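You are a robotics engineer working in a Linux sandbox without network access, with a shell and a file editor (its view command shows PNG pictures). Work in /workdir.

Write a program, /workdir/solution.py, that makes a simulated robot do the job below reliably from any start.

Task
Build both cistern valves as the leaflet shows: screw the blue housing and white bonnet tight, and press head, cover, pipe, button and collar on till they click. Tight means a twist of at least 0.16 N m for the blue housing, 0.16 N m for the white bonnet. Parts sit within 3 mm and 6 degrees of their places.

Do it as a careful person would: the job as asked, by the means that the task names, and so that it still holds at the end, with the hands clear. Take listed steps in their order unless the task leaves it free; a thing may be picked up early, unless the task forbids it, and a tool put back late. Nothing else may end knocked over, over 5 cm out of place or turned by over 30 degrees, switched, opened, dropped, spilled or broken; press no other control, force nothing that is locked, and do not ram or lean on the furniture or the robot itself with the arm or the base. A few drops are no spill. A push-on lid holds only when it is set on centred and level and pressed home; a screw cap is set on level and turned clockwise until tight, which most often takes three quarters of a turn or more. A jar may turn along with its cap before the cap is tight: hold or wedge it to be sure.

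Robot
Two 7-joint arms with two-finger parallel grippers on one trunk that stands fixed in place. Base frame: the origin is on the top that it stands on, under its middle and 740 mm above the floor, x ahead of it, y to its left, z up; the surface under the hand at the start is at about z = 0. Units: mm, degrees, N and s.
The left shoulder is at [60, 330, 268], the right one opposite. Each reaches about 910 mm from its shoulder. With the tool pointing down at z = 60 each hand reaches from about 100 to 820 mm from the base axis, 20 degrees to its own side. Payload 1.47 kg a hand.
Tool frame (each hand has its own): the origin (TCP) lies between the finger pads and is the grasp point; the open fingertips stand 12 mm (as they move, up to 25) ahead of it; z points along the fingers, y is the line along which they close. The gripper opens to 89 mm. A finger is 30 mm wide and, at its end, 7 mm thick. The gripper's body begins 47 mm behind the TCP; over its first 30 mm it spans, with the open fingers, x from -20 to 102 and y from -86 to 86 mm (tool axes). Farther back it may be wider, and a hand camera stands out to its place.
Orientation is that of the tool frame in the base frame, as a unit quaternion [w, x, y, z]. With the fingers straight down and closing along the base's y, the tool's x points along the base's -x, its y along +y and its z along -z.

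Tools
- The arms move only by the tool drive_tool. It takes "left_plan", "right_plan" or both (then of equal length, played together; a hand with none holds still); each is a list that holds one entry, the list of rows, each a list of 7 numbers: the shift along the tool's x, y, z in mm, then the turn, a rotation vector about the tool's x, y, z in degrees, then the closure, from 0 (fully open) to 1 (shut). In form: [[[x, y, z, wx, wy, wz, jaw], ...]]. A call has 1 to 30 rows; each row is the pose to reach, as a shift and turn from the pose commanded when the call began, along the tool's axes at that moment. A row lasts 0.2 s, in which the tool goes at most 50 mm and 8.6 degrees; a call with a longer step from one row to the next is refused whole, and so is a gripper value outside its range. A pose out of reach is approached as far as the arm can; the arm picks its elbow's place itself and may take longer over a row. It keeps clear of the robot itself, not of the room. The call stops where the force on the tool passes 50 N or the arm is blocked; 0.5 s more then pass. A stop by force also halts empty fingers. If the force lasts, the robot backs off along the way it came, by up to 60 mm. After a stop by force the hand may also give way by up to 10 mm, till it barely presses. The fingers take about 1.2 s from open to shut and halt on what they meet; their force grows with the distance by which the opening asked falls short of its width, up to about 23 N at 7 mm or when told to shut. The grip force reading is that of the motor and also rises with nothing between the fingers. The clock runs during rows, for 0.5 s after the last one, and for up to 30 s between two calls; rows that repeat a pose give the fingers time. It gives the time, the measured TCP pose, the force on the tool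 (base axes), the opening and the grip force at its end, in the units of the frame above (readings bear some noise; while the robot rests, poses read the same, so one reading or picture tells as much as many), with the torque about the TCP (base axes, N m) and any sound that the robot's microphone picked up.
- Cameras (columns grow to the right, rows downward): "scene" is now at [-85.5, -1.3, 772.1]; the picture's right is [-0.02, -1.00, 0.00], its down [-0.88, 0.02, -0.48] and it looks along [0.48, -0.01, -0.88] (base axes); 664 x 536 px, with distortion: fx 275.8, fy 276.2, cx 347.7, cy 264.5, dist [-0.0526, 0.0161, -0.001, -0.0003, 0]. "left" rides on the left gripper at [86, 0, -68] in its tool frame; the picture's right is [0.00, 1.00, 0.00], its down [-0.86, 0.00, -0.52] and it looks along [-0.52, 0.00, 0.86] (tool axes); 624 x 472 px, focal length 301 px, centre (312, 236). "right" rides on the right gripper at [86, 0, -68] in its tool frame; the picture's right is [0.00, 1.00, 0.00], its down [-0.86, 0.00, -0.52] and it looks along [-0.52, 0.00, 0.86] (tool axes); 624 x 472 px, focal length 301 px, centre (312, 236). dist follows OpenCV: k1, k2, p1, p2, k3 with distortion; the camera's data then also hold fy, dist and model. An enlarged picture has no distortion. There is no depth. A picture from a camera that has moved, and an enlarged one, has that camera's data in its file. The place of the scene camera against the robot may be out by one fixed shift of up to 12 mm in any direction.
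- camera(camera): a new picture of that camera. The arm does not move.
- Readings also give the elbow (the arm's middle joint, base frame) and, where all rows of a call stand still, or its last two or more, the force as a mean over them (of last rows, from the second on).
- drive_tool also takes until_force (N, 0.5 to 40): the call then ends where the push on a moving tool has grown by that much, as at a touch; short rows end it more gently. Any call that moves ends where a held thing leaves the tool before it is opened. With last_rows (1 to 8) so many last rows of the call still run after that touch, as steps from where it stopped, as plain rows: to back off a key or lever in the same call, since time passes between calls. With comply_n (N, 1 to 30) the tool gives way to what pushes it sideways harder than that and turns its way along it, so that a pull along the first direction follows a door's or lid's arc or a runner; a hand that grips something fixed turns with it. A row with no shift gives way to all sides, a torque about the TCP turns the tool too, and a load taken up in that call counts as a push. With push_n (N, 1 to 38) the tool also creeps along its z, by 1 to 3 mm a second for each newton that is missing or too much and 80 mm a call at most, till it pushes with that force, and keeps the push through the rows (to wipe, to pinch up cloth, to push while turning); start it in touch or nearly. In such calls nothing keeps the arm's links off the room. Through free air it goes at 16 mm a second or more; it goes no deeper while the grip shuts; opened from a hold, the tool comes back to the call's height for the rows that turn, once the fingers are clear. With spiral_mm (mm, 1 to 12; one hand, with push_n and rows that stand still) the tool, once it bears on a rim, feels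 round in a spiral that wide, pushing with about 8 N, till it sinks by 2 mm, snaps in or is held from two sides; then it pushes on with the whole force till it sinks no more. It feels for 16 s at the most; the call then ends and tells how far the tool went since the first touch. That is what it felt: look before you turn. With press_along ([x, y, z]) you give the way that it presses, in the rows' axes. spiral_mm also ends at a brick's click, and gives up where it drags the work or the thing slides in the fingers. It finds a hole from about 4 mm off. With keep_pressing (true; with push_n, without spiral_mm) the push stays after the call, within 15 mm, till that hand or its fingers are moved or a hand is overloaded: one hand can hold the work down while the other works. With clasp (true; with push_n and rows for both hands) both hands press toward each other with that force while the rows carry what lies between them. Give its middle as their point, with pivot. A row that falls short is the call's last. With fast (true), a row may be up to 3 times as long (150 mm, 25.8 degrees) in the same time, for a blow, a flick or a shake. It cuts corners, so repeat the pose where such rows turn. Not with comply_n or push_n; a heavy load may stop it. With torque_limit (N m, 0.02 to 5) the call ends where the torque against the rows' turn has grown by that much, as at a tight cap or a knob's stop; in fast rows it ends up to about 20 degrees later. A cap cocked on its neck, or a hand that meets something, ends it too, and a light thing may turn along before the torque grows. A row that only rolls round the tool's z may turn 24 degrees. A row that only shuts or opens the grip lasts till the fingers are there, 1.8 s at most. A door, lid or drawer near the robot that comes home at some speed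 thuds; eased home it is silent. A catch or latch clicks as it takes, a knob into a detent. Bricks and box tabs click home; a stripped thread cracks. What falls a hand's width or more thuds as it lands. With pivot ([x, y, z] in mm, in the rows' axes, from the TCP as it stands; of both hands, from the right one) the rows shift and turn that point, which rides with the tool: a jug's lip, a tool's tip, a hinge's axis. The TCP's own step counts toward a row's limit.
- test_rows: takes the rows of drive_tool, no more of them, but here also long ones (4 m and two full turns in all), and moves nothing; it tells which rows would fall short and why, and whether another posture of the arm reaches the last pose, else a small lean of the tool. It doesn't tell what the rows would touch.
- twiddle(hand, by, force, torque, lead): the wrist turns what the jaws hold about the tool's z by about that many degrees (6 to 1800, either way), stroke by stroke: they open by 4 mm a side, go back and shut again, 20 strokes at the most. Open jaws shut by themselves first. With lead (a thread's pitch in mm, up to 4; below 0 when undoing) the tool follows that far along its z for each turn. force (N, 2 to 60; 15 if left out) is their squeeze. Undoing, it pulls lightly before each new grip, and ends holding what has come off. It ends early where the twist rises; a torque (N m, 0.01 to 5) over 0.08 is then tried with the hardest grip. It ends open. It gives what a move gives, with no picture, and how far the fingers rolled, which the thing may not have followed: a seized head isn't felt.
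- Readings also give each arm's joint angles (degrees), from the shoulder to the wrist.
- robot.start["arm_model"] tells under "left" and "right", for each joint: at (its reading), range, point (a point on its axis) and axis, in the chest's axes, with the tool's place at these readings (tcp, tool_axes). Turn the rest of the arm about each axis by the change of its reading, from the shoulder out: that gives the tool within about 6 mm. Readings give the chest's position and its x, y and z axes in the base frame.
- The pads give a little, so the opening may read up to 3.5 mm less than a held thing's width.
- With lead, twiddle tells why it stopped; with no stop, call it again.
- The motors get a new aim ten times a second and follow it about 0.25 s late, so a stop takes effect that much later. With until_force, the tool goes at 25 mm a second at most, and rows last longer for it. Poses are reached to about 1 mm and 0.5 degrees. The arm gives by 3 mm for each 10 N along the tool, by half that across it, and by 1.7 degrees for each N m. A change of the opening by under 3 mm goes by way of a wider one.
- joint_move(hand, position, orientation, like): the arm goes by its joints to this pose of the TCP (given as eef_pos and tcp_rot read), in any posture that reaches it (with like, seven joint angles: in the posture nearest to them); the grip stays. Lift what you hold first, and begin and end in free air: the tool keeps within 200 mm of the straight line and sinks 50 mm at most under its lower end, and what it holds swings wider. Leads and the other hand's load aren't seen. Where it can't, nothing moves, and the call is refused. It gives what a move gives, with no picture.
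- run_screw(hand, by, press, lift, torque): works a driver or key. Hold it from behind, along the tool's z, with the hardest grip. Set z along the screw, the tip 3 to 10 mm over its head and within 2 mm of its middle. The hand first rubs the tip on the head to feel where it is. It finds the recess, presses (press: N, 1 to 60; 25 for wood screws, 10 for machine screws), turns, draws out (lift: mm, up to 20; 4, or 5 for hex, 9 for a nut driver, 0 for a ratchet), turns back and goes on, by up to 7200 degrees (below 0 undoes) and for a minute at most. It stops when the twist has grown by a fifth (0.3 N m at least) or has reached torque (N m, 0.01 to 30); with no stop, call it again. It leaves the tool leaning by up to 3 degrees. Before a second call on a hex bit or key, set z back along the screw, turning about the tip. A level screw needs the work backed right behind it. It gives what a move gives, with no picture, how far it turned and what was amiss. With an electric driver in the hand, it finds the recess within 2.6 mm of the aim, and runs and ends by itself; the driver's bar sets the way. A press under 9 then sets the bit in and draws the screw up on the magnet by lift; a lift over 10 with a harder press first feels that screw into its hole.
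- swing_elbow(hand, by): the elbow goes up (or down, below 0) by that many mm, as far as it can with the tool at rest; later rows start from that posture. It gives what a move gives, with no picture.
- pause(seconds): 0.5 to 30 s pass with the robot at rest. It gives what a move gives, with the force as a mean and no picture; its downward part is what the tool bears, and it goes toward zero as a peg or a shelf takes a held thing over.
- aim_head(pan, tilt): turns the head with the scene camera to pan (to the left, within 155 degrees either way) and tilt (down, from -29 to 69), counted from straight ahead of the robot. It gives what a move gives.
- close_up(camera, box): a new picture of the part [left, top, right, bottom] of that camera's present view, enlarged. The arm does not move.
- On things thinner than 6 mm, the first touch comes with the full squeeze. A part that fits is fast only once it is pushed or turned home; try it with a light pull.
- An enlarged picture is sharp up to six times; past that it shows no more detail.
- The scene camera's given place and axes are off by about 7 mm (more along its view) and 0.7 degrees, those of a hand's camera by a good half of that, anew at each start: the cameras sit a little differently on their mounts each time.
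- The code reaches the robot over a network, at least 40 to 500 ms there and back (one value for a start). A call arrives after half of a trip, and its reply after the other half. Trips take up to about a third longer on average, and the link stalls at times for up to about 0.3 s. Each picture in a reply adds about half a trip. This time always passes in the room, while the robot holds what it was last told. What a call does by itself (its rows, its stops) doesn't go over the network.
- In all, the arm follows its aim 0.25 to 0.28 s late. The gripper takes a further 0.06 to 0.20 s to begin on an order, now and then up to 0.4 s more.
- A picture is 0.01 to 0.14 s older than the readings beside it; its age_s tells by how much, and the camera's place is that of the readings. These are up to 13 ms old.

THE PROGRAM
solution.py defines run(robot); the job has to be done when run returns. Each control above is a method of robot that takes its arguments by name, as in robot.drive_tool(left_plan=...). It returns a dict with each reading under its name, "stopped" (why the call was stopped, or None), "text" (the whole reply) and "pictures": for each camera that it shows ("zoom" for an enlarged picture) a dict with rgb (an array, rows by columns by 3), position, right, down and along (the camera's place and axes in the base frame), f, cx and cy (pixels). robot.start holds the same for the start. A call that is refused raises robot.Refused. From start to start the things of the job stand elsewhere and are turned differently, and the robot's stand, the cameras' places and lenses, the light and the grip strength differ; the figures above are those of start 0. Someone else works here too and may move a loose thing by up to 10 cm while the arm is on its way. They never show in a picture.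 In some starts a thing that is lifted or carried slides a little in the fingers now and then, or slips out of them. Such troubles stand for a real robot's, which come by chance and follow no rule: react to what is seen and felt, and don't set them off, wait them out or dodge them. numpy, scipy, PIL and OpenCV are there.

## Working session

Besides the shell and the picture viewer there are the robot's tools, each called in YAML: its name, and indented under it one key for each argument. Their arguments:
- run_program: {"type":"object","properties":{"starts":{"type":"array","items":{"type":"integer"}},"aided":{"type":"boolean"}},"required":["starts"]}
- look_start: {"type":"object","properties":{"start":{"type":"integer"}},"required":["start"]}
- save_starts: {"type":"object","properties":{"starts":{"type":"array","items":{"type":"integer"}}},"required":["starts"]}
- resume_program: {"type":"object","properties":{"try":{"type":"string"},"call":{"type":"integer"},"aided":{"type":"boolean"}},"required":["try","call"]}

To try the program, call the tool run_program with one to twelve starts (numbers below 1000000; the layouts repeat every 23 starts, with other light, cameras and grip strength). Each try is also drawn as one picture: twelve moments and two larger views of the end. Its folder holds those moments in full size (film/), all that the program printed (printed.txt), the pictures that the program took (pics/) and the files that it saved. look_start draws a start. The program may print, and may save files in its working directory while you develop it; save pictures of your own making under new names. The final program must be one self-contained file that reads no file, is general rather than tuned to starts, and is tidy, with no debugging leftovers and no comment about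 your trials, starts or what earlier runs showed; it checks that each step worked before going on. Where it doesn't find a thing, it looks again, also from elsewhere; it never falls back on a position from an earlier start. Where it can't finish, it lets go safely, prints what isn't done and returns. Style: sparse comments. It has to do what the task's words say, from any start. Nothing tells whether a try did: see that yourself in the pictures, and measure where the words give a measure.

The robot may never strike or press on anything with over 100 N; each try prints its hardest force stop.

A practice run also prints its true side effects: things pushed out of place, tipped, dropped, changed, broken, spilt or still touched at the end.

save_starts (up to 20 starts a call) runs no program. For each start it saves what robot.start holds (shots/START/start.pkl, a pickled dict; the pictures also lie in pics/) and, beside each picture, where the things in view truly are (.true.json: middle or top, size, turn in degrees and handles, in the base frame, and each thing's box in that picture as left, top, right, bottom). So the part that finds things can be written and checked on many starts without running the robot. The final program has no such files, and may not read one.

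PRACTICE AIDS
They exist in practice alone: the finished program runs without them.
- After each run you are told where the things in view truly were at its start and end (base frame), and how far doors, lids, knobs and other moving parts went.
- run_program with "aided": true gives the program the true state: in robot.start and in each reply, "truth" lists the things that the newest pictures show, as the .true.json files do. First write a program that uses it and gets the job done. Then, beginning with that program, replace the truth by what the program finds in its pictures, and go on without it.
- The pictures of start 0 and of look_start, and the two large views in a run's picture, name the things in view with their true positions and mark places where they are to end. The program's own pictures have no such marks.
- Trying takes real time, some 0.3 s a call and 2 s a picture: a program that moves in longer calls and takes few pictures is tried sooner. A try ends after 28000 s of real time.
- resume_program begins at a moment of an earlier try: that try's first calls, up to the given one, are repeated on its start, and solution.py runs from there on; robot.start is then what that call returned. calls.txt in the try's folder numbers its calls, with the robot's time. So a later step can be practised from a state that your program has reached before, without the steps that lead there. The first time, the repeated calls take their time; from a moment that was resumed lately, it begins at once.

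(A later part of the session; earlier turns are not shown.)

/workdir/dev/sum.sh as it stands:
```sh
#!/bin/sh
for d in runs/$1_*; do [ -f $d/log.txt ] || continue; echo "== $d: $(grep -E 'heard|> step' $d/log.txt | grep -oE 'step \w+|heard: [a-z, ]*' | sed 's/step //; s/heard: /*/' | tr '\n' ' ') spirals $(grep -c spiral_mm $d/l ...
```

run_program:
  starts: [46,48,50,51,52,54,55,57,59,60,61,64]
  aided: true

```text
start 46: the program ran to its end; ended at 686 s after 410 calls; force stops 0; side effects: none; picture: runs/026_start46/film.png
truly, at the start (base frame, mm): black flush seal middle [287.0, 101.0, 5.0], turned -165.0 degrees; white piston middle [449.0, 224.0, 44.0], turned 44.0 degrees; yellow float middle [362.0, 196.0, 15.0], turned 129.0 degrees; orange push rod middle [420.0, -122.0, 59.0], turned -90.0 degrees; button spring middle [388.0, 100.0, 11.0], turned 39.0 degrees; teal float middle [236.0, -253.0, 23.0], turned -106.0 degrees; brass strainer middle [195.0, 62.0, 17.0], turned -61.0 degrees; red diaphragm middle [186.0, -55.0, 5.0], turned 80.0 degrees; blue housing middle [190.0, 275.0, 59.0], turned 133.0 degrees; grey valve head middle [470.0, 79.0, 15.0], turned -44.0 degrees; chrome push button middle [180.0, 152.0, 9.0], turned 107.0 degrees; button collar middle [397.0, 336.0, 21.0], turned 152.0 degrees; white bonnet middle [464.0, -300.0, 23.0], turned 153.0 degrees; green cover middle [371.0, -44.0, 9.0], turned 176.0 degrees; purple refill pipe middle [484.0, -125.0, 30.0], turned 32.0 degrees
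truly, at the end (base frame, mm): teal float middle [294.0, -96.0, 83.0], turned -15.0 degrees; blue housing middle [295.0, 10.0, 89.0], turned 51.0 degrees; grey valve head middle [295.0, 10.0, 155.0], turned -64.0 degrees; chrome push button middle [295.0, 9.0, 202.0], turned 97.0 degrees; button collar middle [295.0, 10.0, 181.0], turned 103.0 degrees; white bonnet middle [295.0, -95.0, 156.0], turned 63.0 degrees; green cover middle [295.0, -95.0, 178.0], turned -133.0 degrees; purple refill pipe middle [295.0, -150.0, 60.0], turned 42.0 degrees
0 undone

start 48: the program ran to its end; ended at 936 s after 511 calls; force stops 0; side effects: none; picture: runs/026_start48/film.png
truly, at the start (base frame, mm): black flush seal middle [157.0, -79.0, 5.0], turned -101.0 degrees; white piston middle [308.0, 449.0, 44.0], turned 145.0 degrees; yellow float middle [203.0, 21.0, 15.0], turned 162.0 degrees; orange push rod middle [420.0, -72.0, 59.0], turned -90.0 degrees; button spring middle [475.0, 312.0, 11.0], turned 137.0 degrees; teal float middle [53.0, -144.0, 23.0], turned 26.0 degrees; brass strainer middle [237.0, -211.0, 17.0], turned 161.0 degrees; red diaphragm middle [360.0, 159.0, 5.0], turned 125.0 degrees; blue housing middle [433.0, 36.0, 59.0], turned 137.0 degrees; grey valve head middle [351.0, 297.0, 15.0], turned -81.0 degrees; chrome push button middle [594.0, 246.0, 9.0], turned -60.0 degrees; button collar middle [123.0, 192.0, 21.0], turned 129.0 degrees; white bonnet middle [465.0, -261.0, 23.0], turned -70.0 degrees; green cover middle [315.0, -165.0, 9.0], turned 108.0 degrees; purple refill pipe middle [514.0, -20.0, 30.0], turned -177.0 degrees; leaflet middle [654.0, -55.0, 133.0], turned -87.0 degrees
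truly, at the end (base frame, mm): teal float middle [294.0, -46.0, 83.0], turned 78.0 degrees; blue housing middle [295.0, 60.0, 89.0], turned 135.0 degrees; grey valve head middle [295.0, 60.0, 155.0], turned -121.0 degrees; chrome push button middle [295.0, 60.0, 202.0], turned 29.0 degrees; button collar middle [295.0, 60.0, 181.0], turned 89.0 degrees; white bonnet middle [295.0, -45.0, 156.0], turned -20.0 degrees; green cover middle [295.0, -45.0, 178.0], turned 87.0 degrees; purple refill pipe middle [295.0, -100.0, 60.0], turned 55.0 degrees
0 undone

start 50: the program ran to its end; ended at 986 s after 464 calls; force stops 0; side effects: none; picture: runs/026_start50/film.png
truly, at the start (base frame, mm): black flush seal middle [67.0, 122.0, 5.0], turned 53.0 degrees; white piston middle [138.0, 20.0, 44.0], turned -87.0 degrees; yellow float middle [366.0, 104.0, 15.0], turned 104.0 degrees; orange push rod middle [420.0, -72.0, 59.0], turned -90.0 degrees; button spring middle [436.0, 68.0, 11.0], turned -107.0 degrees; teal float middle [169.0, -140.0, 23.0], turned 175.0 degrees; brass strainer middle [379.0, -151.0, 17.0], turned 41.0 degrees; red diaphragm middle [448.0, 214.0, 5.0], turned 135.0 degrees; blue housing middle [362.0, 192.0, 59.0], turned 122.0 degrees; grey valve head middle [416.0, 291.0, 15.0], turned -113.0 degrees; chrome push button middle [512.0, -167.0, 9.0], turned -45.0 degrees; button collar middle [410.0, 410.0, 21.0], turned -67.0 degrees; white bonnet middle [369.0, 11.0, 23.0], turned -157.0 degrees; green cover middle [185.0, -325.0, 9.0], turned 178.0 degrees; purple refill pipe middle [225.0, 47.0, 30.0], turned -4.0 degrees; leaflet middle [692.0, -55.0, 133.0], turned -102.0 degrees
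truly, at the end (base frame, mm): teal float middle [294.0, -45.0, 83.0], turned 173.0 degrees; blue housing middle [295.0, 60.0, 89.0], turned 102.0 degrees; grey valve head middle [295.0, 60.0, 155.0], turned -157.0 degrees; chrome push button middle [295.0, 60.0, 202.0], turned -5.0 degrees; button collar middle [295.0, 60.0, 181.0], turned -127.0 degrees; white bonnet middle [295.0, -45.0, 156.0], turned 151.0 degrees; green cover middle [295.0, -45.0, 178.0], turned -72.0 degrees; purple refill pipe middle [295.0, -100.0, 60.0], turned 76.0 degrees
0 undone

start 51: the program ran to its end; ended at 660 s after 375 calls; force stops 0; side effects: none; picture: runs/026_start51/film.png
truly, at the start (base frame, mm): black flush seal middle [176.0, 300.0, 5.0], turned 166.0 degrees; white piston middle [379.0, 456.0, 44.0], turned -37.0 degrees; yellow float middle [217.0, 63.0, 15.0], turned -136.0 degrees; orange push rod middle [420.0, -72.0, 59.0], turned -90.0 degrees; button spring middle [182.0, 155.0, 11.0], turned -139.0 degrees; teal float middle [460.0, -239.0, 23.0], turned -32.0 degrees; brass strainer middle [369.0, -267.0, 17.0], turned 171.0 degrees; red diaphragm middle [493.0, -59.0, 5.0], turned -108.0 degrees; blue housing middle [266.0, 383.0, 59.0], turned -132.0 degrees; grey valve head middle [255.0, 195.0, 15.0], turned -162.0 degrees; chrome push button middle [424.0, 288.0, 9.0], turned -164.0 degrees; button collar middle [352.0, 271.0, 21.0], turned -172.0 degrees; white bonnet middle [130.0, -116.0, 23.0], turned -4.0 degrees; green cover middle [137.0, 15.0, 9.0], turned 0.0 degrees; purple refill pipe middle [358.0, 83.0, 30.0], turned 21.0 degrees; leaflet middle [685.0, 73.0, 133.0], turned -91.0 degrees
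truly, at the end (base frame, mm): teal float middle [296.0, -45.0, 83.0], turned 8.0 degrees; blue housing middle [295.0, 60.0, 89.0], turned 177.0 degrees; grey valve head middle [295.0, 60.0, 155.0], turned 178.0 degrees; chrome push button middle [295.0, 60.0, 202.0], turned 105.0 degrees; button collar middle [295.0, 60.0, 181.0], turned 148.0 degrees; white bonnet middle [295.0, -45.0, 156.0], turned -14.0 degrees; green cover middle [295.0, -45.0, 178.0], turned -30.0 degrees; purple refill pipe middle [295.0, -100.0, 60.0], turned -50.0 degrees
0 undone

start 52: the program ran to its end; ended at 681 s after 387 calls; force stops 0; side effects: none; picture: runs/026_start52/film.png
truly, at the start (base frame, mm): black flush seal middle [254.0, 74.0, 5.0], turned -83.0 degrees; white piston middle [345.0, 118.0, 44.0], turned 118.0 degrees; yellow float middle [215.0, 281.0, 15.0], turned -170.0 degrees; orange push rod middle [420.0, -172.0, 59.0], turned -90.0 degrees; button spring middle [169.0, -233.0, 11.0], turned -81.0 degrees; teal float middle [208.0, -70.0, 23.0], turned -87.0 degrees; brass strainer middle [382.0, -28.0, 17.0], turned -45.0 degrees; red diaphragm middle [424.0, -334.0, 5.0], turned 155.0 degrees; blue housing middle [360.0, 212.0, 59.0], turned -6.0 degrees; grey valve head middle [114.0, 174.0, 15.0], turned 56.0 degrees; chrome push button middle [563.0, 255.0, 9.0], turned 57.0 degrees; button collar middle [201.0, 155.0, 21.0], turned 98.0 degrees; white bonnet middle [451.0, -7.0, 23.0], turned -14.0 degrees; green cover middle [296.0, -330.0, 9.0], turned 162.0 degrees; purple refill pipe middle [357.0, -127.0, 30.0], turned 118.0 degrees; leaflet middle [675.0, -112.0, 133.0], turned -84.0 degrees
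truly, at the end (base frame, mm): teal float middle [295.0, -146.0, 83.0], turned -146.0 degrees; blue housing middle [295.0, -40.0, 89.0], turned -39.0 degrees; grey valve head middle [295.0, -40.0, 155.0], turned 26.0 degrees; chrome push button middle [295.0, -41.0, 202.0], turned 8.0 degrees; button collar middle [295.0, -40.0, 181.0], turned 92.0 degrees; white bonnet middle [295.0, -145.0, 156.0], turned -2.0 degrees; green cover middle [295.0, -145.0, 178.0], turned -158.0 degrees; purple refill pipe middle [295.0, -200.0, 60.0], turned 98.0 degrees
0 undone

start 54: the program ran to its end; ended at 773 s after 470 calls; force stops 0; side effects: none; picture: runs/026_start54/film.png
truly, at the start (base frame, mm): black flush seal middle [217.0, 135.0, 5.0], turned -8.0 degrees; white piston middle [436.0, 135.0, 44.0], turned 45.0 degrees; yellow float middle [166.0, -64.0, 15.0], turned -95.0 degrees; orange push rod middle [370.0, -222.0, 59.0], turned -90.0 degrees; button spring middle [341.0, -359.0, 11.0], turned -140.0 degrees; teal float middle [91.0, -200.0, 23.0], turned 151.0 degrees; brass strainer middle [361.0, -62.0, 17.0], turned 156.0 degrees; red diaphragm middle [315.0, -418.0, 5.0], turned -167.0 degrees; blue housing middle [187.0, 270.0, 59.0], turned -99.0 degrees; grey valve head middle [396.0, 278.0, 15.0], turned 27.0 degrees; chrome push button middle [111.0, 161.0, 9.0], turned -41.0 degrees; button collar middle [207.0, 38.0, 21.0], turned 144.0 degrees; white bonnet middle [450.0, -137.0, 23.0], turned 179.0 degrees; green cover middle [378.0, -497.0, 9.0], turned 135.0 degrees; purple refill pipe middle [459.0, -218.0, 30.0], turned -28.0 degrees; leaflet middle [629.0, -98.0, 133.0], turned -92.0 degrees
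truly, at the end (base frame, mm): teal float middle [245.0, -196.0, 83.0], turned -177.0 degrees; blue housing middle [245.0, -90.0, 89.0], turned 86.0 degrees; grey valve head middle [245.0, -90.0, 155.0], turned -34.0 degrees; chrome push button middle [245.0, -90.0, 202.0], turned 19.0 degrees; button collar middle [245.0, -90.0, 181.0], turned 125.0 degrees; white bonnet middle [245.0, -195.0, 156.0], turned -170.0 degrees; green cover middle [245.0, -195.0, 178.0], turned -154.0 degrees; purple refill pipe middle [245.0, -250.0, 60.0], turned -168.0 degrees
0 undone

start 55: the program ran to its end; ended at 1336 s after 819 calls; force stops 0; side effects: none; picture: runs/026_start55/film.png
truly, at the start (base frame, mm): black flush seal middle [353.0, 339.0, 5.0], turned -67.0 degrees; white piston middle [213.0, 371.0, 44.0], turned 42.0 degrees; yellow float middle [366.0, 532.0, 15.0], turned -155.0 degrees; orange push rod middle [370.0, 78.0, 59.0], turned -90.0 degrees; button spring middle [183.0, 289.0, 11.0], turned -22.0 degrees; teal float middle [374.0, -107.0, 23.0], turned -21.0 degrees; brass strainer middle [269.0, 19.0, 17.0], turned 70.0 degrees; red diaphragm middle [165.0, 245.0, 5.0], turned 151.0 degrees; blue housing middle [390.0, 234.0, 59.0], turned -53.0 degrees; grey valve head middle [453.0, 17.0, 15.0], turned 125.0 degrees; chrome push button middle [263.0, 602.0, 9.0], turned 11.0 degrees; button collar middle [271.0, 472.0, 21.0], turned -38.0 degrees; white bonnet middle [175.0, -174.0, 23.0], turned 4.0 degrees; green cover middle [337.0, -238.0, 9.0], turned 92.0 degrees; purple refill pipe middle [174.0, 54.0, 30.0], turned -46.0 degrees; leaflet middle [629.0, 123.0, 133.0], turned -89.0 degrees
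truly, at the end (base frame, mm): teal float middle [245.0, 104.0, 83.0], turned -21.0 degrees; blue housing middle [245.0, 210.0, 89.0], turned -54.0 degrees; grey valve head middle [245.0, 210.0, 155.0], turned 135.0 degrees; chrome push button middle [245.0, 210.0, 202.0], turned 108.0 degrees; button collar middle [245.0, 210.0, 181.0], turned -97.0 degrees; white bonnet middle [245.0, 105.0, 156.0], turned -9.0 degrees; green cover middle [245.0, 105.0, 178.0], turned 143.0 degrees; purple refill pipe middle [245.0, 50.0, 60.0], turned 4.0 degrees
0 undone

start 57: the program ran to its end; ended at 853 s after 484 calls; force stops 0; side effects: none; picture: runs/026_start57/film.png
truly, at the start (base frame, mm): black flush seal middle [482.0, 235.0, 5.0], turned -114.0 degrees; white piston middle [246.0, 96.0, 44.0], turned -164.0 degrees; yellow float middle [307.0, 307.0, 15.0], turned -18.0 degrees; orange push rod middle [420.0, -122.0, 59.0], turned -90.0 degrees; button spring middle [402.0, 69.0, 11.0], turned 148.0 degrees; teal float middle [172.0, -387.0, 23.0], turned 125.0 degrees; brass strainer middle [456.0, -276.0, 17.0], turned -124.0 degrees; red diaphragm middle [280.0, -214.0, 5.0], turned 149.0 degrees; blue housing middle [404.0, -5.0, 59.0], turned 160.0 degrees; grey valve head middle [332.0, 139.0, 15.0], turned 28.0 degrees; chrome push button middle [189.0, 262.0, 9.0], turned 179.0 degrees; button collar middle [166.0, 86.0, 21.0], turned 17.0 degrees; white bonnet middle [196.0, -221.0, 23.0], turned -95.0 degrees; green cover middle [337.0, -274.0, 9.0], turned -10.0 degrees; purple refill pipe middle [383.0, -84.0, 30.0], turned -56.0 degrees; leaflet middle [647.0, -81.0, 133.0], turned -79.0 degrees
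truly, at the end (base frame, mm): teal float middle [295.0, -94.0, 83.0], turned -126.0 degrees; blue housing middle [295.0, 10.0, 89.0], turned 158.0 degrees; grey valve head middle [295.0, 10.0, 155.0], turned 24.0 degrees; chrome push button middle [295.0, 10.0, 202.0], turned 89.0 degrees; button collar middle [295.0, 10.0, 181.0], turned 38.0 degrees; white bonnet middle [295.0, -95.0, 156.0], turned -135.0 degrees; green cover middle [295.0, -95.0, 178.0], turned 29.0 degrees; purple refill pipe middle [295.0, -150.0, 60.0], turned -178.0 degrees
0 undone

start 59: the program ran to its end; ended at 776 s after 395 calls; force stops 0; side effects: none; picture: runs/026_start59/film.png
truly, at the start (base frame, mm): black flush seal middle [481.0, 261.0, 5.0], turned 163.0 degrees; white piston middle [405.0, 284.0, 44.0], turned 150.0 degrees; orange push rod middle [420.0, 128.0, 59.0], turned -90.0 degrees; button spring middle [173.0, 281.0, 11.0], turned 84.0 degrees; teal float middle [473.0, 127.0, 23.0], turned 79.0 degrees; brass strainer middle [306.0, -26.0, 17.0], turned -141.0 degrees; red diaphragm middle [264.0, -36.0, 5.0], turned -167.0 degrees; blue housing middle [531.0, 549.0, 59.0], turned 69.0 degrees; grey valve head middle [338.0, 425.0, 15.0], turned -19.0 degrees; chrome push button middle [295.0, 520.0, 9.0], turned 178.0 degrees; button collar middle [427.0, 443.0, 21.0], turned -62.0 degrees; white bonnet middle [90.0, -145.0, 23.0], turned 41.0 degrees; green cover middle [376.0, 201.0, 9.0], turned -49.0 degrees; purple refill pipe middle [163.0, 36.0, 30.0], turned 37.0 degrees; leaflet middle [651.0, 126.0, 133.0], turned -82.0 degrees
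truly, at the end (base frame, mm): teal float middle [294.0, 156.0, 83.0], turned 139.0 degrees; blue housing middle [295.0, 260.0, 89.0], turned 49.0 degrees; grey valve head middle [295.0, 260.0, 155.0], turned -59.0 degrees; chrome push button middle [296.0, 260.0, 202.0], turned 118.0 degrees; button collar middle [295.0, 260.0, 181.0], turned -103.0 degrees; white bonnet middle [295.0, 155.0, 156.0], turned -73.0 degrees; green cover middle [295.0, 155.0, 178.0], turned -159.0 degrees; purple refill pipe middle [295.0, 100.0, 60.0], turned -134.0 degrees
0 undone

start 60: the program ran to its end; ended at 820 s after 470 calls; force stops 0; side effects: none; picture: runs/026_start60/film.png
truly, at the start (base frame, mm): black flush seal middle [368.0, 127.0, 5.0], turned -169.0 degrees; white piston middle [218.0, 176.0, 44.0], turned 11.0 degrees; yellow float middle [296.0, 206.0, 15.0], turned -57.0 degrees; orange push rod middle [370.0, -122.0, 59.0], turned -90.0 degrees; button spring middle [256.0, -260.0, 11.0], turned -11.0 degrees; teal float middle [137.0, -137.0, 23.0], turned -134.0 degrees; brass strainer middle [205.0, -201.0, 17.0], turned -59.0 degrees; red diaphragm middle [427.0, -42.0, 5.0], turned -147.0 degrees; blue housing middle [328.0, 3.0, 59.0], turned -7.0 degrees; grey valve head middle [206.0, 319.0, 15.0], turned -125.0 degrees; chrome push button middle [289.0, 326.0, 9.0], turned 103.0 degrees; button collar middle [-5.0, 103.0, 21.0], turned 45.0 degrees; white bonnet middle [104.0, -230.0, 23.0], turned -108.0 degrees; green cover middle [388.0, -302.0, 9.0], turned -159.0 degrees; purple refill pipe middle [313.0, -78.0, 30.0], turned -16.0 degrees; leaflet middle [612.0, 62.0, 133.0], turned -106.0 degrees
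truly, at the end (base frame, mm): teal float middle [244.0, -96.0, 83.0], turned -114.0 degrees; blue housing middle [245.0, 10.0, 89.0], turned 13.0 degrees; grey valve head middle [245.0, 10.0, 155.0], turned 115.0 degrees; chrome push button middle [245.0, 9.0, 202.0], turned 43.0 degrees; button collar middle [245.0, 10.0, 181.0], turned 155.0 degrees; white bonnet middle [245.0, -95.0, 156.0], turned -48.0 degrees; green cover middle [245.0, -95.0, 178.0], turned -108.0 degrees; purple refill pipe middle [245.0, -150.0, 60.0], turned -57.0 degrees
0 undone

start 61: the program ran to its end; ended at 673 s after 387 calls; force stops 0; side effects: none; picture: runs/026_start61/film.png
truly, at the start (base frame, mm): black flush seal middle [88.0, 201.0, 5.0], turned -121.0 degrees; white piston middle [203.0, 376.0, 44.0], turned 138.0 degrees; orange push rod middle [370.0, 78.0, 59.0], turned -90.0 degrees; button spring middle [453.0, 496.0, 11.0], turned -175.0 degrees; teal float middle [279.0, -91.0, 23.0], turned -84.0 degrees; brass strainer middle [129.0, -41.0, 17.0], turned 124.0 degrees; red diaphragm middle [349.0, 169.0, 5.0], turned -143.0 degrees; blue housing middle [248.0, 467.0, 59.0], turned 155.0 degrees; grey valve head middle [321.0, 285.0, 15.0], turned 13.0 degrees; chrome push button middle [339.0, 436.0, 9.0], turned -46.0 degrees; button collar middle [470.0, 380.0, 21.0], turned 42.0 degrees; white bonnet middle [88.0, -118.0, 23.0], turned 162.0 degrees; green cover middle [101.0, 120.0, 9.0], turned -66.0 degrees; purple refill pipe middle [406.0, -189.0, 30.0], turned -44.0 degrees; leaflet middle [605.0, 71.0, 133.0], turned -108.0 degrees
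truly, at the end (base frame, mm): teal float middle [244.0, 105.0, 83.0], turned -75.0 degrees; blue housing middle [245.0, 210.0, 89.0], turned 93.0 degrees; grey valve head middle [245.0, 210.0, 155.0], turned -97.0 degrees; chrome push button middle [245.0, 210.0, 202.0], turned -86.0 degrees; button collar middle [245.0, 210.0, 181.0], turned 3.0 degrees; white bonnet middle [245.0, 105.0, 156.0], turned 161.0 degrees; green cover middle [245.0, 105.0, 178.0], turned -95.0 degrees; purple refill pipe middle [245.0, 50.0, 60.0], turned -4.0 degrees
0 undone

start 64: the program ran to its end; ended at 731 s after 406 calls; force stops 0; side effects: none; picture: runs/026_start64/film.png
truly, at the start (base frame, mm): black flush seal middle [203.0, 199.0, 5.0], turned -46.0 degrees; white piston middle [281.0, 411.0, 44.0], turned 22.0 degrees; yellow float middle [382.0, 67.0, 15.0], turned -155.0 degrees; orange push rod middle [420.0, -72.0, 59.0], turned -90.0 degrees; button spring middle [317.0, 273.0, 11.0], turned -133.0 degrees; teal float middle [211.0, -216.0, 23.0], turned 102.0 degrees; brass strainer middle [462.0, 42.0, 17.0], turned 14.0 degrees; red diaphragm middle [303.0, -233.0, 5.0], turned 25.0 degrees; blue housing middle [368.0, 178.0, 59.0], turned 59.0 degrees; grey valve head middle [132.0, 65.0, 15.0], turned 167.0 degrees; chrome push button middle [531.0, 1.0, 9.0], turned -162.0 degrees; button collar middle [460.0, 276.0, 21.0], turned 57.0 degrees; white bonnet middle [469.0, -235.0, 23.0], turned -179.0 degrees; green cover middle [177.0, -45.0, 9.0], turned -26.0 degrees; purple refill pipe middle [334.0, -174.0, 30.0], turned -48.0 degrees; leaflet middle [683.0, 48.0, 133.0], turned -87.0 degrees
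truly, at the end (base frame, mm): teal float middle [295.0, -46.0, 83.0], turned 171.0 degrees; blue housing middle [295.0, 60.0, 89.0], turned 46.0 degrees; grey valve head middle [295.0, 60.0, 155.0], turned 176.0 degrees; chrome push button middle [295.0, 60.0, 202.0], turned 179.0 degrees; button collar middle [295.0, 60.0, 181.0], turned 17.0 degrees; white bonnet middle [295.0, -45.0, 156.0], turned -134.0 degrees; green cover middle [295.0, -45.0, 178.0], turned -46.0 degrees; purple refill pipe middle [295.0, -100.0, 60.0], turned -150.0 degrees
0 undone
```

```bash
cd /workdir; ls; cat mk.sh; dev/sum.sh 026; wc -l src/*
```

```text
dev
mk.sh
pics
runs
shots
solution.py
src
start0
#!/bin/sh
cd /workdir/src
if [ "$1" = final ]; then cat a_model.py b_vision.py c_arm.py d_plan.py e_job.py > ../solution.py
else cat a_model.py b_vision.py c_arm.py d_plan.py e_job.py z_rec.py z_dbg.py $2 > ../solution.py; fi
cd .. && python3 -c "import solution" && wc -l solution.py
== runs/026_start46: seal teal strainer piston diaphragm yellow bonnet housing housing cover *snap head *snap pipe *snap rod spring button *snap collar *snap  spirals 1 circles 3
== runs/026_start48: seal teal strainer piston diaphragm yellow bonnet housing cover *snap  head *snap pipe *snap rod spring button *thud  button button button button *snap collar *snap  spirals 3 circles 5
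 371  703.3 PRINT Setback: stopped in row 23 (left hand): the held thing left the tool; the commanded pose is now the measured one
== runs/026_start50: seal seal seal teal strainer piston diaphragm yellow bonnet housing cover *snap head *snap pipe *snap  rod spring button *snap collar *snap   spirals 1 circles 3
  80  158.7 PRINT Setback: stopped in row 14 (left hand): the held thing left the tool; the commanded pose is now the measured one
== runs/026_start51: seal teal strainer piston diaphragm yellow bonnet housing cover *snap head *snap pipe *snap rod spring button *snap collar *snap  spirals 0 circles 2
== runs/026_start52: seal teal strainer piston diaphragm yellow bonnet housing cover *snap head *snap  pipe *snap rod spring button *snap collar *snap  spirals 0 circles 2
== runs/026_start54: seal teal teal teal strainer piston diaphragm yellow bonnet housing housing cover *snap head *snap  pipe *snap  rod spring button *snap collar *snap   spirals 2 circles 4
  99  151.8 PRINT Setback: stopped in row 7 (right hand): the held thing left the tool; the commanded pose is now the measured one
== runs/026_start55: seal teal strainer piston diaphragm yellow bonnet bonnet bonnet bonnet bonnet bonnet bonnet housing cover *snap head *snap  pipe *snap rod spring button button button button button button *thud  button button *snap collar collar *snap  spirals 4 circles 10
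 208  298.6   # drive_tool right hand out of reach, approached as far as the arm can: row 1 (row 1: the arm would meet the robot's body; short by 18.0 mm and 0.0 degrees)
 209  299.5   # drive_tool right hand out of reach, approached as far as the arm can: row 1 (row 1: the arm would meet the robot's body; short by 22.0 mm and 0.0 degrees)
 210  300.4   # drive_tool right hand out of reach, approached as far as the arm can: row 1 (row 1: the arm would meet the robot's body; short by 24.0 mm and 0.0 degrees)
 211  302.1 PRINT Setback: the bonnet has left the fingers
 270  387.9   # drive_tool right hand out of reach, approached as far as the arm can: row 1 (row 1: the arm would meet the robot's body; short by 16.0 mm and 0.0 degrees)
 271  388.7   # drive_tool right hand out of reach, approached as far as the arm can: row 1 (row 1: the arm would meet the robot's body; short by 22.0 mm and 0.0 degrees)
 272  389.6   # drive_tool right hand out of reach, approached as far as the arm can: row 1 (row 1: the arm would meet the robot's body; short by 23.0 mm and 0.0 degrees)
 273  391.3 PRINT Setback: the bonnet has left the fingers
 332  480.3   # drive_tool right hand out of reach, approached as far as the arm can: row 1 (row 1: the arm would meet the robot's body; short by 20.0 mm and 0.0 degrees)
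 333  481.2   # drive_tool right hand out of reach, approached as far as the arm can: row 1 (row 1: the arm would meet the robot's body; short by 25.0 mm and 0.0 degrees)
 334  482.1   # drive_tool right hand out of reach, approached as far as the arm can: row 1 (row 1: the arm would meet the robot's body; short by 26.0 mm and 0.0 degrees)
 335  483.8 PRINT Setback: the bonnet has left the fingers
 577  972.0 PRINT Setback: stopped in row 15 (left hand): the held thing left the tool; the commanded pose is now the measured one
 715 1192.0 PRINT Setback: stopped in row 10 (left hand): the held thing left the tool; the commanded pose is now the measured one
 794 1303.2 PRINT Setback: the collar has shifted
== runs/026_start57: seal teal strainer piston diaphragm yellow bonnet housing cover *snap  head head head *snap  pipe *snap  rod spring button *snap collar *snap  spirals 5 circles 3
 293  580.7 PRINT Setback: stopped in row 8 (right hand): the held thing left the tool; the commanded pose is now the measured one
== runs/026_start59: seal teal strainer piston diaphragm yellow bonnet housing cover *snap head *snap  pipe *snap rod spring button *snap collar *snap   spirals 1 circles 2
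== runs/026_start60: seal teal teal teal strainer piston diaphragm yellow bonnet bonnet housing cover *snap head *snap pipe *snap  rod spring button *snap collar *snap  spirals 1 circles 4
  96  145.4 PRINT Setback: the teal float is not where it was
== runs/026_start61: seal teal strainer piston diaphragm yellow bonnet housing cover *snap  head *snap pipe *snap rod spring button *snap collar *snap   spirals 1 circles 2
== runs/026_start64: seal teal strainer piston diaphragm yellow bonnet housing cover *snap  head *snap  pipe *snap rod spring button *snap collar *snap   spirals 2 circles 2
   300 src/a_model.py
   617 src/b_vision.py
   188 src/c_arm.py
   345 src/d_plan.py
   456 src/e_job.py
    28 src/x_drop.py
    11 src/x_probe.py
     6 src/x_pull.py
    30 src/x_survey.py
    10 src/x_undo.py
    69 src/z_dbg.py
    21 src/z_rec.py
  2081 total
```

```bash
cd /workdir; cat src/a_model.py src/c_arm.py
```

```text
"""Builds the fill valve and the flush valve on their fixture, in the leaflet's order."""
import copy
import heapq
import re
from collections import defaultdict
from contextlib import suppress
from dataclasses import dataclass, replace
from itertools import combinations, product

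import cv2
import numpy as np
from numpy.lib.stride_tricks import sliding_window_view
from scipy.spatial import ConvexHull
from scipy.spatial.transform import Rotation

UP = np.array([0.0, 0.0, 1.0])
SIDE = {'left': 1, 'right': -1}
STROKE, WRIST = 89.0, 247.0
NO_CYLINDERS = np.zeros((0, 8))


class Setback(Exception):
    """A step did not work out; the job looks again and retries."""


def unit(v):
    return v / (np.linalg.norm(v, axis=-1, keepdims=True) + 1e-12)


def heading(deg):
    return np.array([np.cos(np.radians(deg)), np.sin(np.radians(deg)), 0.0])


def angle(a, b):
    return float(np.degrees(np.arccos(np.clip(a @ b, -1, 1))))


def wrap(deg):
    return (deg + 180) % 360 - 180


def apart(a, b):
    """Distance in the plane of the table."""
    return np.linalg.norm((a - b)[..., :2], axis=-1)


def turn(vector):
    return Rotation.from_rotvec(vector, degrees=True).as_matrix()


def attitude(yaw, tilt=0.0):
    """Tool axes. Yaw is the way the hand camera faces; a positive tilt raises the camera."""
    return turn(UP * yaw) @ np.diag([-1.0, 1.0, -1.0]) @ turn([0, tilt, 0])


def fingertip(width):
    """How far the fingertips stand ahead of the TCP."""
    return np.sqrt(55 ** 2 - (width / 2 - 9) ** 2) - 29.8


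def hand_boxes(width):
    """The +y half of the hand as boxes (x0, x1, y0, y1, z0, z1) in the tool frame."""
    t, a = fingertip(width), width / 2
    return np.array([
        (-15, 15, a, a + 7, t - 40, t), (-9, 9, a, a + 14, t - 42, t - 9),
        (-15, 15, a, a + 21, t - 60, t - 40), (-12, 12, a, a + 34, t - 80, t - 52),
        (-9, 9, a, min(a + 52, 87), t - 100, t - 61), (-22, 31, 0, 54, -80, -46),
        (-37, 38, 0, 54, -160, -80), (-58, -30, 0, 16, -121, -79), (73, 111, 0, 14, -101, -64),
        (35, 90, 0, 6, -128, -86), (-48, 48, 0, 48, -330, -150)], float)


@dataclass(frozen=True, eq=False)
class Shape:
    """A turned piece: (radius, top) of each step from the foot up, and the bore seen from above."""
    name: str
    colour: str
    steps: tuple
    bore: float = 0.0

    @property
    def height(self):
        return self.steps[-1][1]

    @property
    def radius(self):
        return max(r for r, _ in self.steps)

    @property
    def sections(self):
        return [(r, low, top) for (r, top), (_, low) in zip(self.steps, ((0, 0),) + self.steps)]

    @property
    def span(self):
        """From the middle to the farthest rim."""
        return float(np.hypot(self.radius, self.height / 2))

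    @property
    def shiny(self):
        return self.colour in ('chrome', 'steel')

    @property
    def plain(self):
        return self.shiny or self.colour in ('white', 'grey')

    def rests(self):
        """The ways it can lie on a flat top, as (lean, height of its middle), upright first."""
        profile = np.array([(s * r, z - self.height / 2) for r, *ends in self.sections for z in ends for s in (-1, 1)])
        hull, rests = ConvexHull(profile), []
        for ends, (nr, nz, offset) in zip(hull.simplices, hull.equations):
            a, b = profile[ends] @ [nz, -nr]
            if nr > -1e-6 and min(a, b) < 2 and max(a, b) > -2:
                rests.append((float(np.degrees(np.arccos(-nz))), -offset))
        return sorted(rests)


@dataclass(frozen=True, eq=False)
class Part(Shape):
    """Heights: entry is the top of what the part goes over, seat is where its foot ends up,
    and grips are the fingertips' heights over its foot, the best first."""
    post: str = ''
    entry: float = 0.0
    seat: float = 0.0
    joint: str = 'loose'
    width: float = 0.0
    grips: tuple = ()
    socket: float = 0.0
    reversible: bool = False


PARTS = (
    Part('seal', 'black', ((21.3, 8.7),), 6.0, 'flush', 95, 46, 'loose', 43, (1.5,), 6.0, True),
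    Part('teal float', 'teal', ((26.9, 44.4),), 13.8, 'fill', 145, 60, 'loose', 54, (22, 33), 13.8, True),
    Part('strainer', 'brass', ((5.9, 33),), 0, 'fill', 145, 125, 'loose', 12, (22, 25), 0, True),
    Part('piston', 'white', ((21, 6), (12, 86.3)), 5.4, 'flush', 95, 55, 'loose', 24, (55, 68), 5.4),
    Part('diaphragm', 'red', ((12.6, 8.5),), 6.5, 'fill', 159, 145, 'loose', 25, (1.5,), 6.5, True),
    Part('yellow float', 'yellow', ((21.5, 29.3),), 12.7, 'flush', 142, 61, 'loose', 43, (14, 20), 12.7, True),
    Part('bonnet', 'white', ((21.1, 35.4), (12, 44.8)), 0, 'fill', 159, 133, 'screw', 42, (10, 22), 13.5),
    Part('housing', 'blue', ((28.5, 19.5), (27.8, 117.3)), 24.5, 'flush', 142, 30, 'screw', 56, (87, 97), 23.5),
    Part('cover', 'green', ((18.9, 16.8),), 0, 'fill', 179, 169, 'click', 38, (3, 8), 12.5),
    Part('head', 'grey', ((24.1, 8.8), (28.4, 19.6), (16, 29.4)), 4.6, 'flush', 148, 140, 'click', 57, (10,), 4.6),
    Part('pipe', 'purple', ((13.5, 11.7), (9, 59.6)), 5.8, 'nipple', 46, 30, 'click', 18, (35, 45), 5.8),
    Part('rod', 'orange', ((3.9, 105.5),), 0, 'flush', 170, 96, 'loose', 8, (84,), 0, True),
    Part('spring', 'steel', ((7.7, 21.1),), 0, 'flush', 202, 170, 'loose', 16, (5, 10), 0, True),
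    Part('button', 'chrome', ((14.7, 16.8),), 0, 'flush', 202, 193, 'click', 30, (2.5, 7), 4.5),
    Part('collar', 'chrome', ((21, 33.3), (25.9, 41.2)), 16.5, 'flush', 210, 160, 'click', 52, (24, 33), 16.5),
)
PART = {part.name: part for part in PARTS}
ROD, SPRING = PART['rod'], PART['spring']

# Each post with its offset along the plate.
POSTS = {
    'flush': (Shape('flush post', 'white', ((23, 16.3), (4.9, 64.5))), 60.0),
    'fill': (Shape('fill post', 'white', ((17.9, 28.5), (13, 114.4)), 6.45), -45.0),
    'nipple': (Shape('nipple', 'white', ((5.45, 14.7),)), -100.0),
}
PLATE, RACK, LEAFLET = (99.2, 249.0, 29.3), (36.0, 111.0, 22.0), (193.0, 420.0, 265.0)
PLATE_TOP, PLATE_UNDERSIDE, ROD_FOOT = 30.0, 22.0, 6.0
ARM_BASE = Shape('arm base', 'white', ((64, 14), (47, 260)))
POLE = Shape('pole', 'black', ((52, 45), (36, 480)))


def ring(radius, z, count):
    a = np.arange(count) * 2 * np.pi / count
    return np.stack([radius * np.cos(a), radius * np.sin(a), np.full(count, float(z))], 1)


class Body:
    """A shape somewhere in the room."""

    def __init__(self, shape, foot, axis=UP):
        self.shape, self.foot, self.axis = shape, np.array(foot, float), unit(np.array(axis, float))
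        side = unit(np.cross(self.axis, [0, 1, 0] if abs(self.axis[1]) < 0.9 else [1, 0, 0]))
        self.frame = np.stack([side, np.cross(self.axis, side), self.axis])

    @property
    def middle(self):
        return self.foot + self.axis * self.shape.height / 2

    @property
    def lean(self):
        return angle(self.axis, UP)

    @property
    def bottom(self):
        slope = np.sin(np.radians(self.lean))
        return self.foot[2] + min(z * self.axis[2] - r * slope for r, *ends in self.shape.sections for z in ends)

    @property
    def top(self):
        slope = np.sin(np.radians(self.lean))
        return self.foot[2] + max(z * self.axis[2] + r * slope for r, *ends in self.shape.sections for z in ends)

    @classmethod
    def about(cls, shape, middle, axis):
        return cls(shape, middle - axis * shape.height / 2, axis)

    def moved(self, shift, spin=(0, 0, 0)):
        return Body.about(self.shape, self.middle + shift, turn(spin) @ self.axis)

    def cylinders(self):
        return np.array([[*self.foot + low * self.axis, *self.axis, r, top - low] for r, low, top in self.shape.sections])

    def contains(self, points, margin):
        x, y, z = self.frame @ (points - self.foot).T
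        return any(((z > low - 1) & (z < top) & (np.hypot(x, y) < r + margin)).any() for r, low, top in self.shape.sections)

    def skin(self, spacing=5.0, margin=0.0):
        """Points on the surface; the margin keeps them off its edges."""
        rings, sections = [], self.shape.sections
        radii = [self.shape.socket if isinstance(self.shape, Part) else 0] + [s[0] for s in sections] + [self.shape.bore]
        spread = lambda a, b: np.linspace(a + margin, b - margin, int((b - a) / spacing) + 2) if b - a > 2 * margin else [(a + b) / 2]
        for r, low, top in sections:
            rings += [(r, z) for z in spread(low, top)]
        for z, a, b in zip([0] + [s[2] for s in sections], radii, radii[1:]):
            rings += [(r, z) for r in spread(min(a, b), max(a, b))]
        return self.foot + np.concatenate([ring(r, z, max(6, int(6.3 * r / spacing))) for r, z in rings]) @ self.frame

    def outline(self, eye):
        """Points and tangents of the edges that show from the eye."""
        shape, sections = self.shape, self.shape.sections
        o = self.frame @ (eye - self.foot)
        radii = [0] + [s[0] for s in sections] + [0]
        rims = [(r, low) for (r, low, _), under in zip(sections, radii) if r > under]
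        rims += [(r, top) for (r, _, top), above in zip(sections, radii[2:]) if r > above]
        rims += [(r, z) for r, z in ((shape.bore, shape.height), (getattr(shape, 'socket', 0), 0)) if r]
        points = [ring(r, z, int(np.clip(2.5 * r, 16, 48))) for r, z in rims]
        tangents = [unit(np.cross(UP, p)) for p in points]
        for r, low, top in sections:
            if np.hypot(o[0], o[1]) > r:
                count = max(2, int((top - low) / 3))
                z = low + (top - low) * (np.arange(count) + 0.5) / count
                for side in (-1, 1):
                    a = np.degrees(np.arctan2(o[1], o[0]) + side * np.arccos(r / np.hypot(o[0], o[1])))
                    points.append(r * heading(a) + z[:, None] * UP)
                    tangents.append(np.tile(UP, (count, 1)))
        return self.foot + np.concatenate(points) @ self.frame, np.concatenate(tangents) @ self.frame


class Block:
    """A box that stands on the table."""

    def __init__(self, size, centre, yaw):
        self.size, self.yaw = np.array(size), yaw
        self.middle = np.array([centre[0], centre[1], size[2] / 2])
        self.R = turn(UP * yaw)

    def at(self, x, y, z):
        return self.middle * [1, 1, 0] + np.stack(np.broadcast_arrays(x, y, z), -1) @ self.R.T

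    def covers(self, point):
        return bool((abs((point - self.middle) @ self.R) < self.size / 2)[:2].all())

    def contains(self, points, margin):
        return (abs((points - self.middle) @ self.R) < self.size / 2 + margin).all(1).any()

    def escape(self, points, margin):
        """The shortest level shift that takes the points that far from the block's sides."""
        q = (points - self.middle) @ self.R
        out = (abs(q) - self.size / 2)[:, :2]
        nearest = out.max(1).argmin()
        side = out[nearest].argmax()
        return self.R[:, side] * np.sign(q[nearest, side]) * max(margin - out[nearest, side], 0)

    def moved(self, shift, spin=(0, 0, 0)):
        return Block(self.size, self.middle + shift, self.yaw + spin[2])

    def cylinders(self):
        return NO_CYLINDERS

    def grid(self, spacing):
        return np.meshgrid(*[np.linspace(-s / 2, s / 2, int(s / spacing) + 2) for s in self.size[:2]])

    def skin(self, spacing=5.0):
        x, y = self.grid(spacing)
        rim = (abs(x) == x.max()) | (abs(y) == y.max())
        walls = [self.at(x[rim], y[rim], z) for z in np.arange(2, self.size[2], spacing * 1.5)]
        return np.concatenate([self.at(x.ravel(), y.ravel(), self.size[2] + 0.7)] + walls)

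    def outline(self, eye):
        a, b, top = self.size / [2, 2, 1]
        u, v = np.linspace(-0.92, 0.92, 16), np.linspace(-0.96, 0.96, 32)
        sides = [self.at(a * u, s * b, top) for s in (-1, 1)] + [self.at(s * a, b * v, top) for s in (-1, 1)]
        return np.concatenate(sides), np.repeat(self.R.T[:2], [32, 64], 0)


class Leaflet:
    """The card that leans back from its front edge."""

    def __init__(self, edge, yaw):
        self.R = turn(UP * yaw)
        self.edge = edge

    def cylinders(self):
        return NO_CYLINDERS

    def skin(self, spacing=10.0):
        depth, width, height = LEAFLET
        u, y = (a.ravel() for a in np.meshgrid(np.linspace(0, 1, int(height / spacing)), np.linspace(-0.51, 0.51, int(width / spacing))))
        faces = [np.stack([x, y * width, u * height], 1) for x in (0.88 * depth * u - 4, depth + 0 * u)]
        return self.edge + np.concatenate(faces) @ self.R.T


def pose_of(stance):
    return stance[0], attitude(*stance[1:])


def shifted(stance, shift):
    return (stance[0] + shift, *stance[1:])


class Arm:
    """One arm. A stance is (TCP, yaw, tilt); routes run in polar coordinates round the shoulder."""

    def __init__(self, link, name):
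        self.link, self.name, self.side = link, name, SIDE[name]
        self.base = np.array(link.robot.start['arm_model'][name]['point'][0]) * [1, 1, 0]
        self.neighbour = self.base * [1, -1, 1]
        self.jaw = 1.0 if self.read('grip_force') > 5 else self.closure(self.width)
        picture, (p, R) = link.robot.start['pictures'].get(name) or link.call('camera', camera=name)['pictures'][name], self.pose()
        self.eye, self.lens = (picture['position'] - p) @ R, np.array([picture[k] for k in ('right', 'down', 'along')]) @ R
        self.focal, self.size = picture['f'], np.array(picture['rgb'].shape[1::-1])

    def read(self, key):
        return self.link.state[f'{self.name}_{key}']

    @property
    def width(self):
        return self.read('gripper_width')

    @staticmethod
    def closure(width):
        return float(np.clip(1 - width / STROKE, 0, 1))

    def pose(self):
        w, x, y, z = self.read('tcp_rot')
        return np.array(self.read('eef_pos'), float), Rotation.from_quat([x, y, z, w]).as_matrix()

    def bearing(self, p):
        return float(np.degrees(np.arctan2(p[1] - self.base[1], p[0] - self.base[0])))

    def radius(self, p):
        return float(np.linalg.norm(p[:2] - self.base[:2]))

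    def yaw_at(self, p, roll):
        """The yaw at which the last joint is about `roll` degrees into its range."""
        return self.bearing(p) + self.side * roll

    def polar(self, bearing, radius, z, roll, tilt):
        """A stance given as for the left arm and mirrored for the right one."""
        p = self.base + radius * heading(self.side * bearing) + z * UP
        return p, self.yaw_at(p, roll), tilt

    def stance(self):
        p, R = self.pose()
        yaw = np.degrees(np.arctan2(-R[0, 1], R[1, 1]))
        near = self.yaw_at(p, 180 + self.read('joint angles')[6])
        return p, near + (yaw - near + 180) % 360 - 180, np.degrees(np.arctan2(R[2, 0], -R[2, 2]))

    def swing(self, a, b, step=42.0, twist=7.5):
        ends = np.array([[self.radius(p), self.bearing(p), p[2], yaw, tilt] for p, yaw, tilt in (a, b)])
        d = ends[1] - ends[0]
        length = np.linalg.norm([d[0], np.radians(d[1]) * ends[:, 0].max(), d[2]])
        n = int(np.ceil(max(length / step, np.hypot(d[3], d[4]) / twist) - 0.02))
        way = [ends[0] + d * i / n for i in range(1, n + 1)]
        return [(self.base + r * heading(az) + z * UP, yaw, tilt) for r, az, z, yaw, tilt in way]

    def steps(self, stances, **pace):
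        return [stance for a, b in zip(stances, stances[1:]) for stance in self.swing(a, b, **pace)]

    def route(self, stances, **pace):
        return [pose_of(stance) for stance in self.steps([self.stance(), *stances], **pace)]

    def over(self, goal, height):
        """Stances that lead up to a safe height, across, and down to the goal."""
        here = self.stance()
        lifted = [(np.array([p[0], p[1], max(p[2], height)]), yaw, tilt) for p, yaw, tilt in (here, goal)]
        return lifted + [goal]

    def way_out(self, stance):
        """The shortest level shift that takes the hand from between the robot's own parts."""
        p, R = pose_of(stance)
        shifts = np.array([d * heading(a) for d in range(0, 301, 10) for a in (0, -30, 30, -60, 60, -90, 90)])
        keep_off = (self.base, 225), (self.neighbour, 265), (np.zeros(3), 190)
        free = [apart(point + shifts, centre) >= radius for point in (p, p - WRIST * R[:, 2]) for centre, radius in keep_off]
        return shifts[np.all(free, 0).argmax()]

    def rows(self, poses):
        p0, R0 = self.pose()
        rows, last = [], np.zeros(3)
        for p, R in poses:
            w = Rotation.from_matrix(R0.T @ R).as_rotvec(degrees=True)
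            last = min((w, w - 360 * unit(w)), key=lambda v: np.linalg.norm(v - last))
            rows.append([*(R0.T @ (p - p0)).tolist(), *last.tolist(), self.jaw])
        return rows

    def reaches(self, stances):
        step, stances = 60.0, stances[::-1 - len(stances) // 24][::-1]
        while len(poses := self.route(stances, step=step, twist=step / 2.5)) > 30:
            step *= 1.2
        if not poses:
            return True
        try:
            reply = self.link.call('test_rows', **{self.name + '_plan': [self.rows(poses)]})
        except Setback:
            return False
        return 'every row is in reach' in reply['text']

    def drive(self, rows, **options):
        return self.link.call('drive_tool', **{self.name + '_plan': [rows]}, **options)

    def follow(self, poses, **options):
        """Returns whether all poses were played."""
        while poses:
            rows = self.rows(poses[:30])
            n = next((i for i, row in enumerate(rows) if np.linalg.norm(row[3:6]) > 165), len(rows))
            if self.drive(rows[:n], **options)['stopped']:
                return False
            poses = poses[n:]
        return True

    def travel(self, stances, width=None):
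        if width is not None:
            self.jaw = self.closure(width)
        played = self.follow(self.route(stances) or [self.pose()])
        if not played or np.linalg.norm(self.pose()[0] - stances[-1][0]) > 12:
            raise Setback(self.link.state['stopped'] or f'the {self.name} arm fell short')

    def go(self, p, R=None, step=30.0, **options):
        p0, R0 = self.pose()
        w = Rotation.from_matrix(R0.T @ (R0 if R is None else R)).as_rotvec(degrees=True)
        n = int(np.ceil(max(np.linalg.norm(p - p0) / step, np.linalg.norm(w) / 7, 1)))
        return self.follow([(p0 + (p - p0) * i / n, R0 @ turn(w * i / n)) for i in range(1, n + 1)], **options)

    def settle(self, p, R=None):
        """Goes to a pose and trims away the sideways error."""
        self.go(p, R)
        for _ in range(4):
            if apart(self.pose()[0], p) > 0.7:
                self.go(p + 0.2 * (self.pose()[0] - p), R)

    def straighten(self):
        """Brings the elbow back over the line from the shoulder to the hand."""
        q = self.read('joint angles')
        like = [-self.side * self.bearing(self.pose()[0]), -20, 0, q[3], 0, 80, q[6]]
        with suppress(Setback):
            self.link.call('joint_move', hand=self.name, position=self.read('eef_pos'), orientation=self.read('tcp_rot'), like=like)

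    def pixels(self, points, pose):
        q = ((points - pose[0]) @ pose[1] - self.eye) @ self.lens.T
        return self.size / 2 + self.focal * q[..., :2] / np.maximum(q[..., 2:], 10)

    def sees(self, point, stance):
        """Whether the point is well within the hand camera's picture and clear of the open fingers."""
        across, down = self.pixels(point, pose_of(stance)) / self.size
        return abs(across - 0.5) < (0.36 if down < 0.55 else 0.14) and 0.14 < down < 0.85

    def frame(self, points):
        """The box of the hand camera's picture that holds the points."""
        pixels = self.pixels(points, self.pose())
        low, high = pixels.min(0), pixels.max(0)
        size = self.size * np.clip(((high - low + 16) / self.size).max(), 0.25, 1)
        corner = np.clip((low + high - size) / 2, 0, self.size - size)
        return [int(v) for v in (*corner, *(corner + size))]

    def still(self, rows=1, **options):
        return self.drive([[0, 0, 0, 0, 0, 0, self.jaw]] * rows, **options)

    def grip(self, width):
        self.jaw = self.closure(width)
        return self.still()


class Link:
    """The robot with its latest readings and what its microphone has heard."""

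    def __init__(self, robot):
        self.robot, self.state, self.heard = robot, robot.start, set()

    def call(self, control, **arguments):
        try:
            reply = getattr(self.robot, control)(**arguments)
        except self.robot.Refused as refusal:
            raise Setback(f'{control} was refused: {refusal}')
        if 'left_eef_pos' in reply:
            self.state = reply
        for sounds in re.findall(r'heard: (.*)', reply['text']):
            self.heard.update(re.findall(r'\w+', sounds))
        return reply
```

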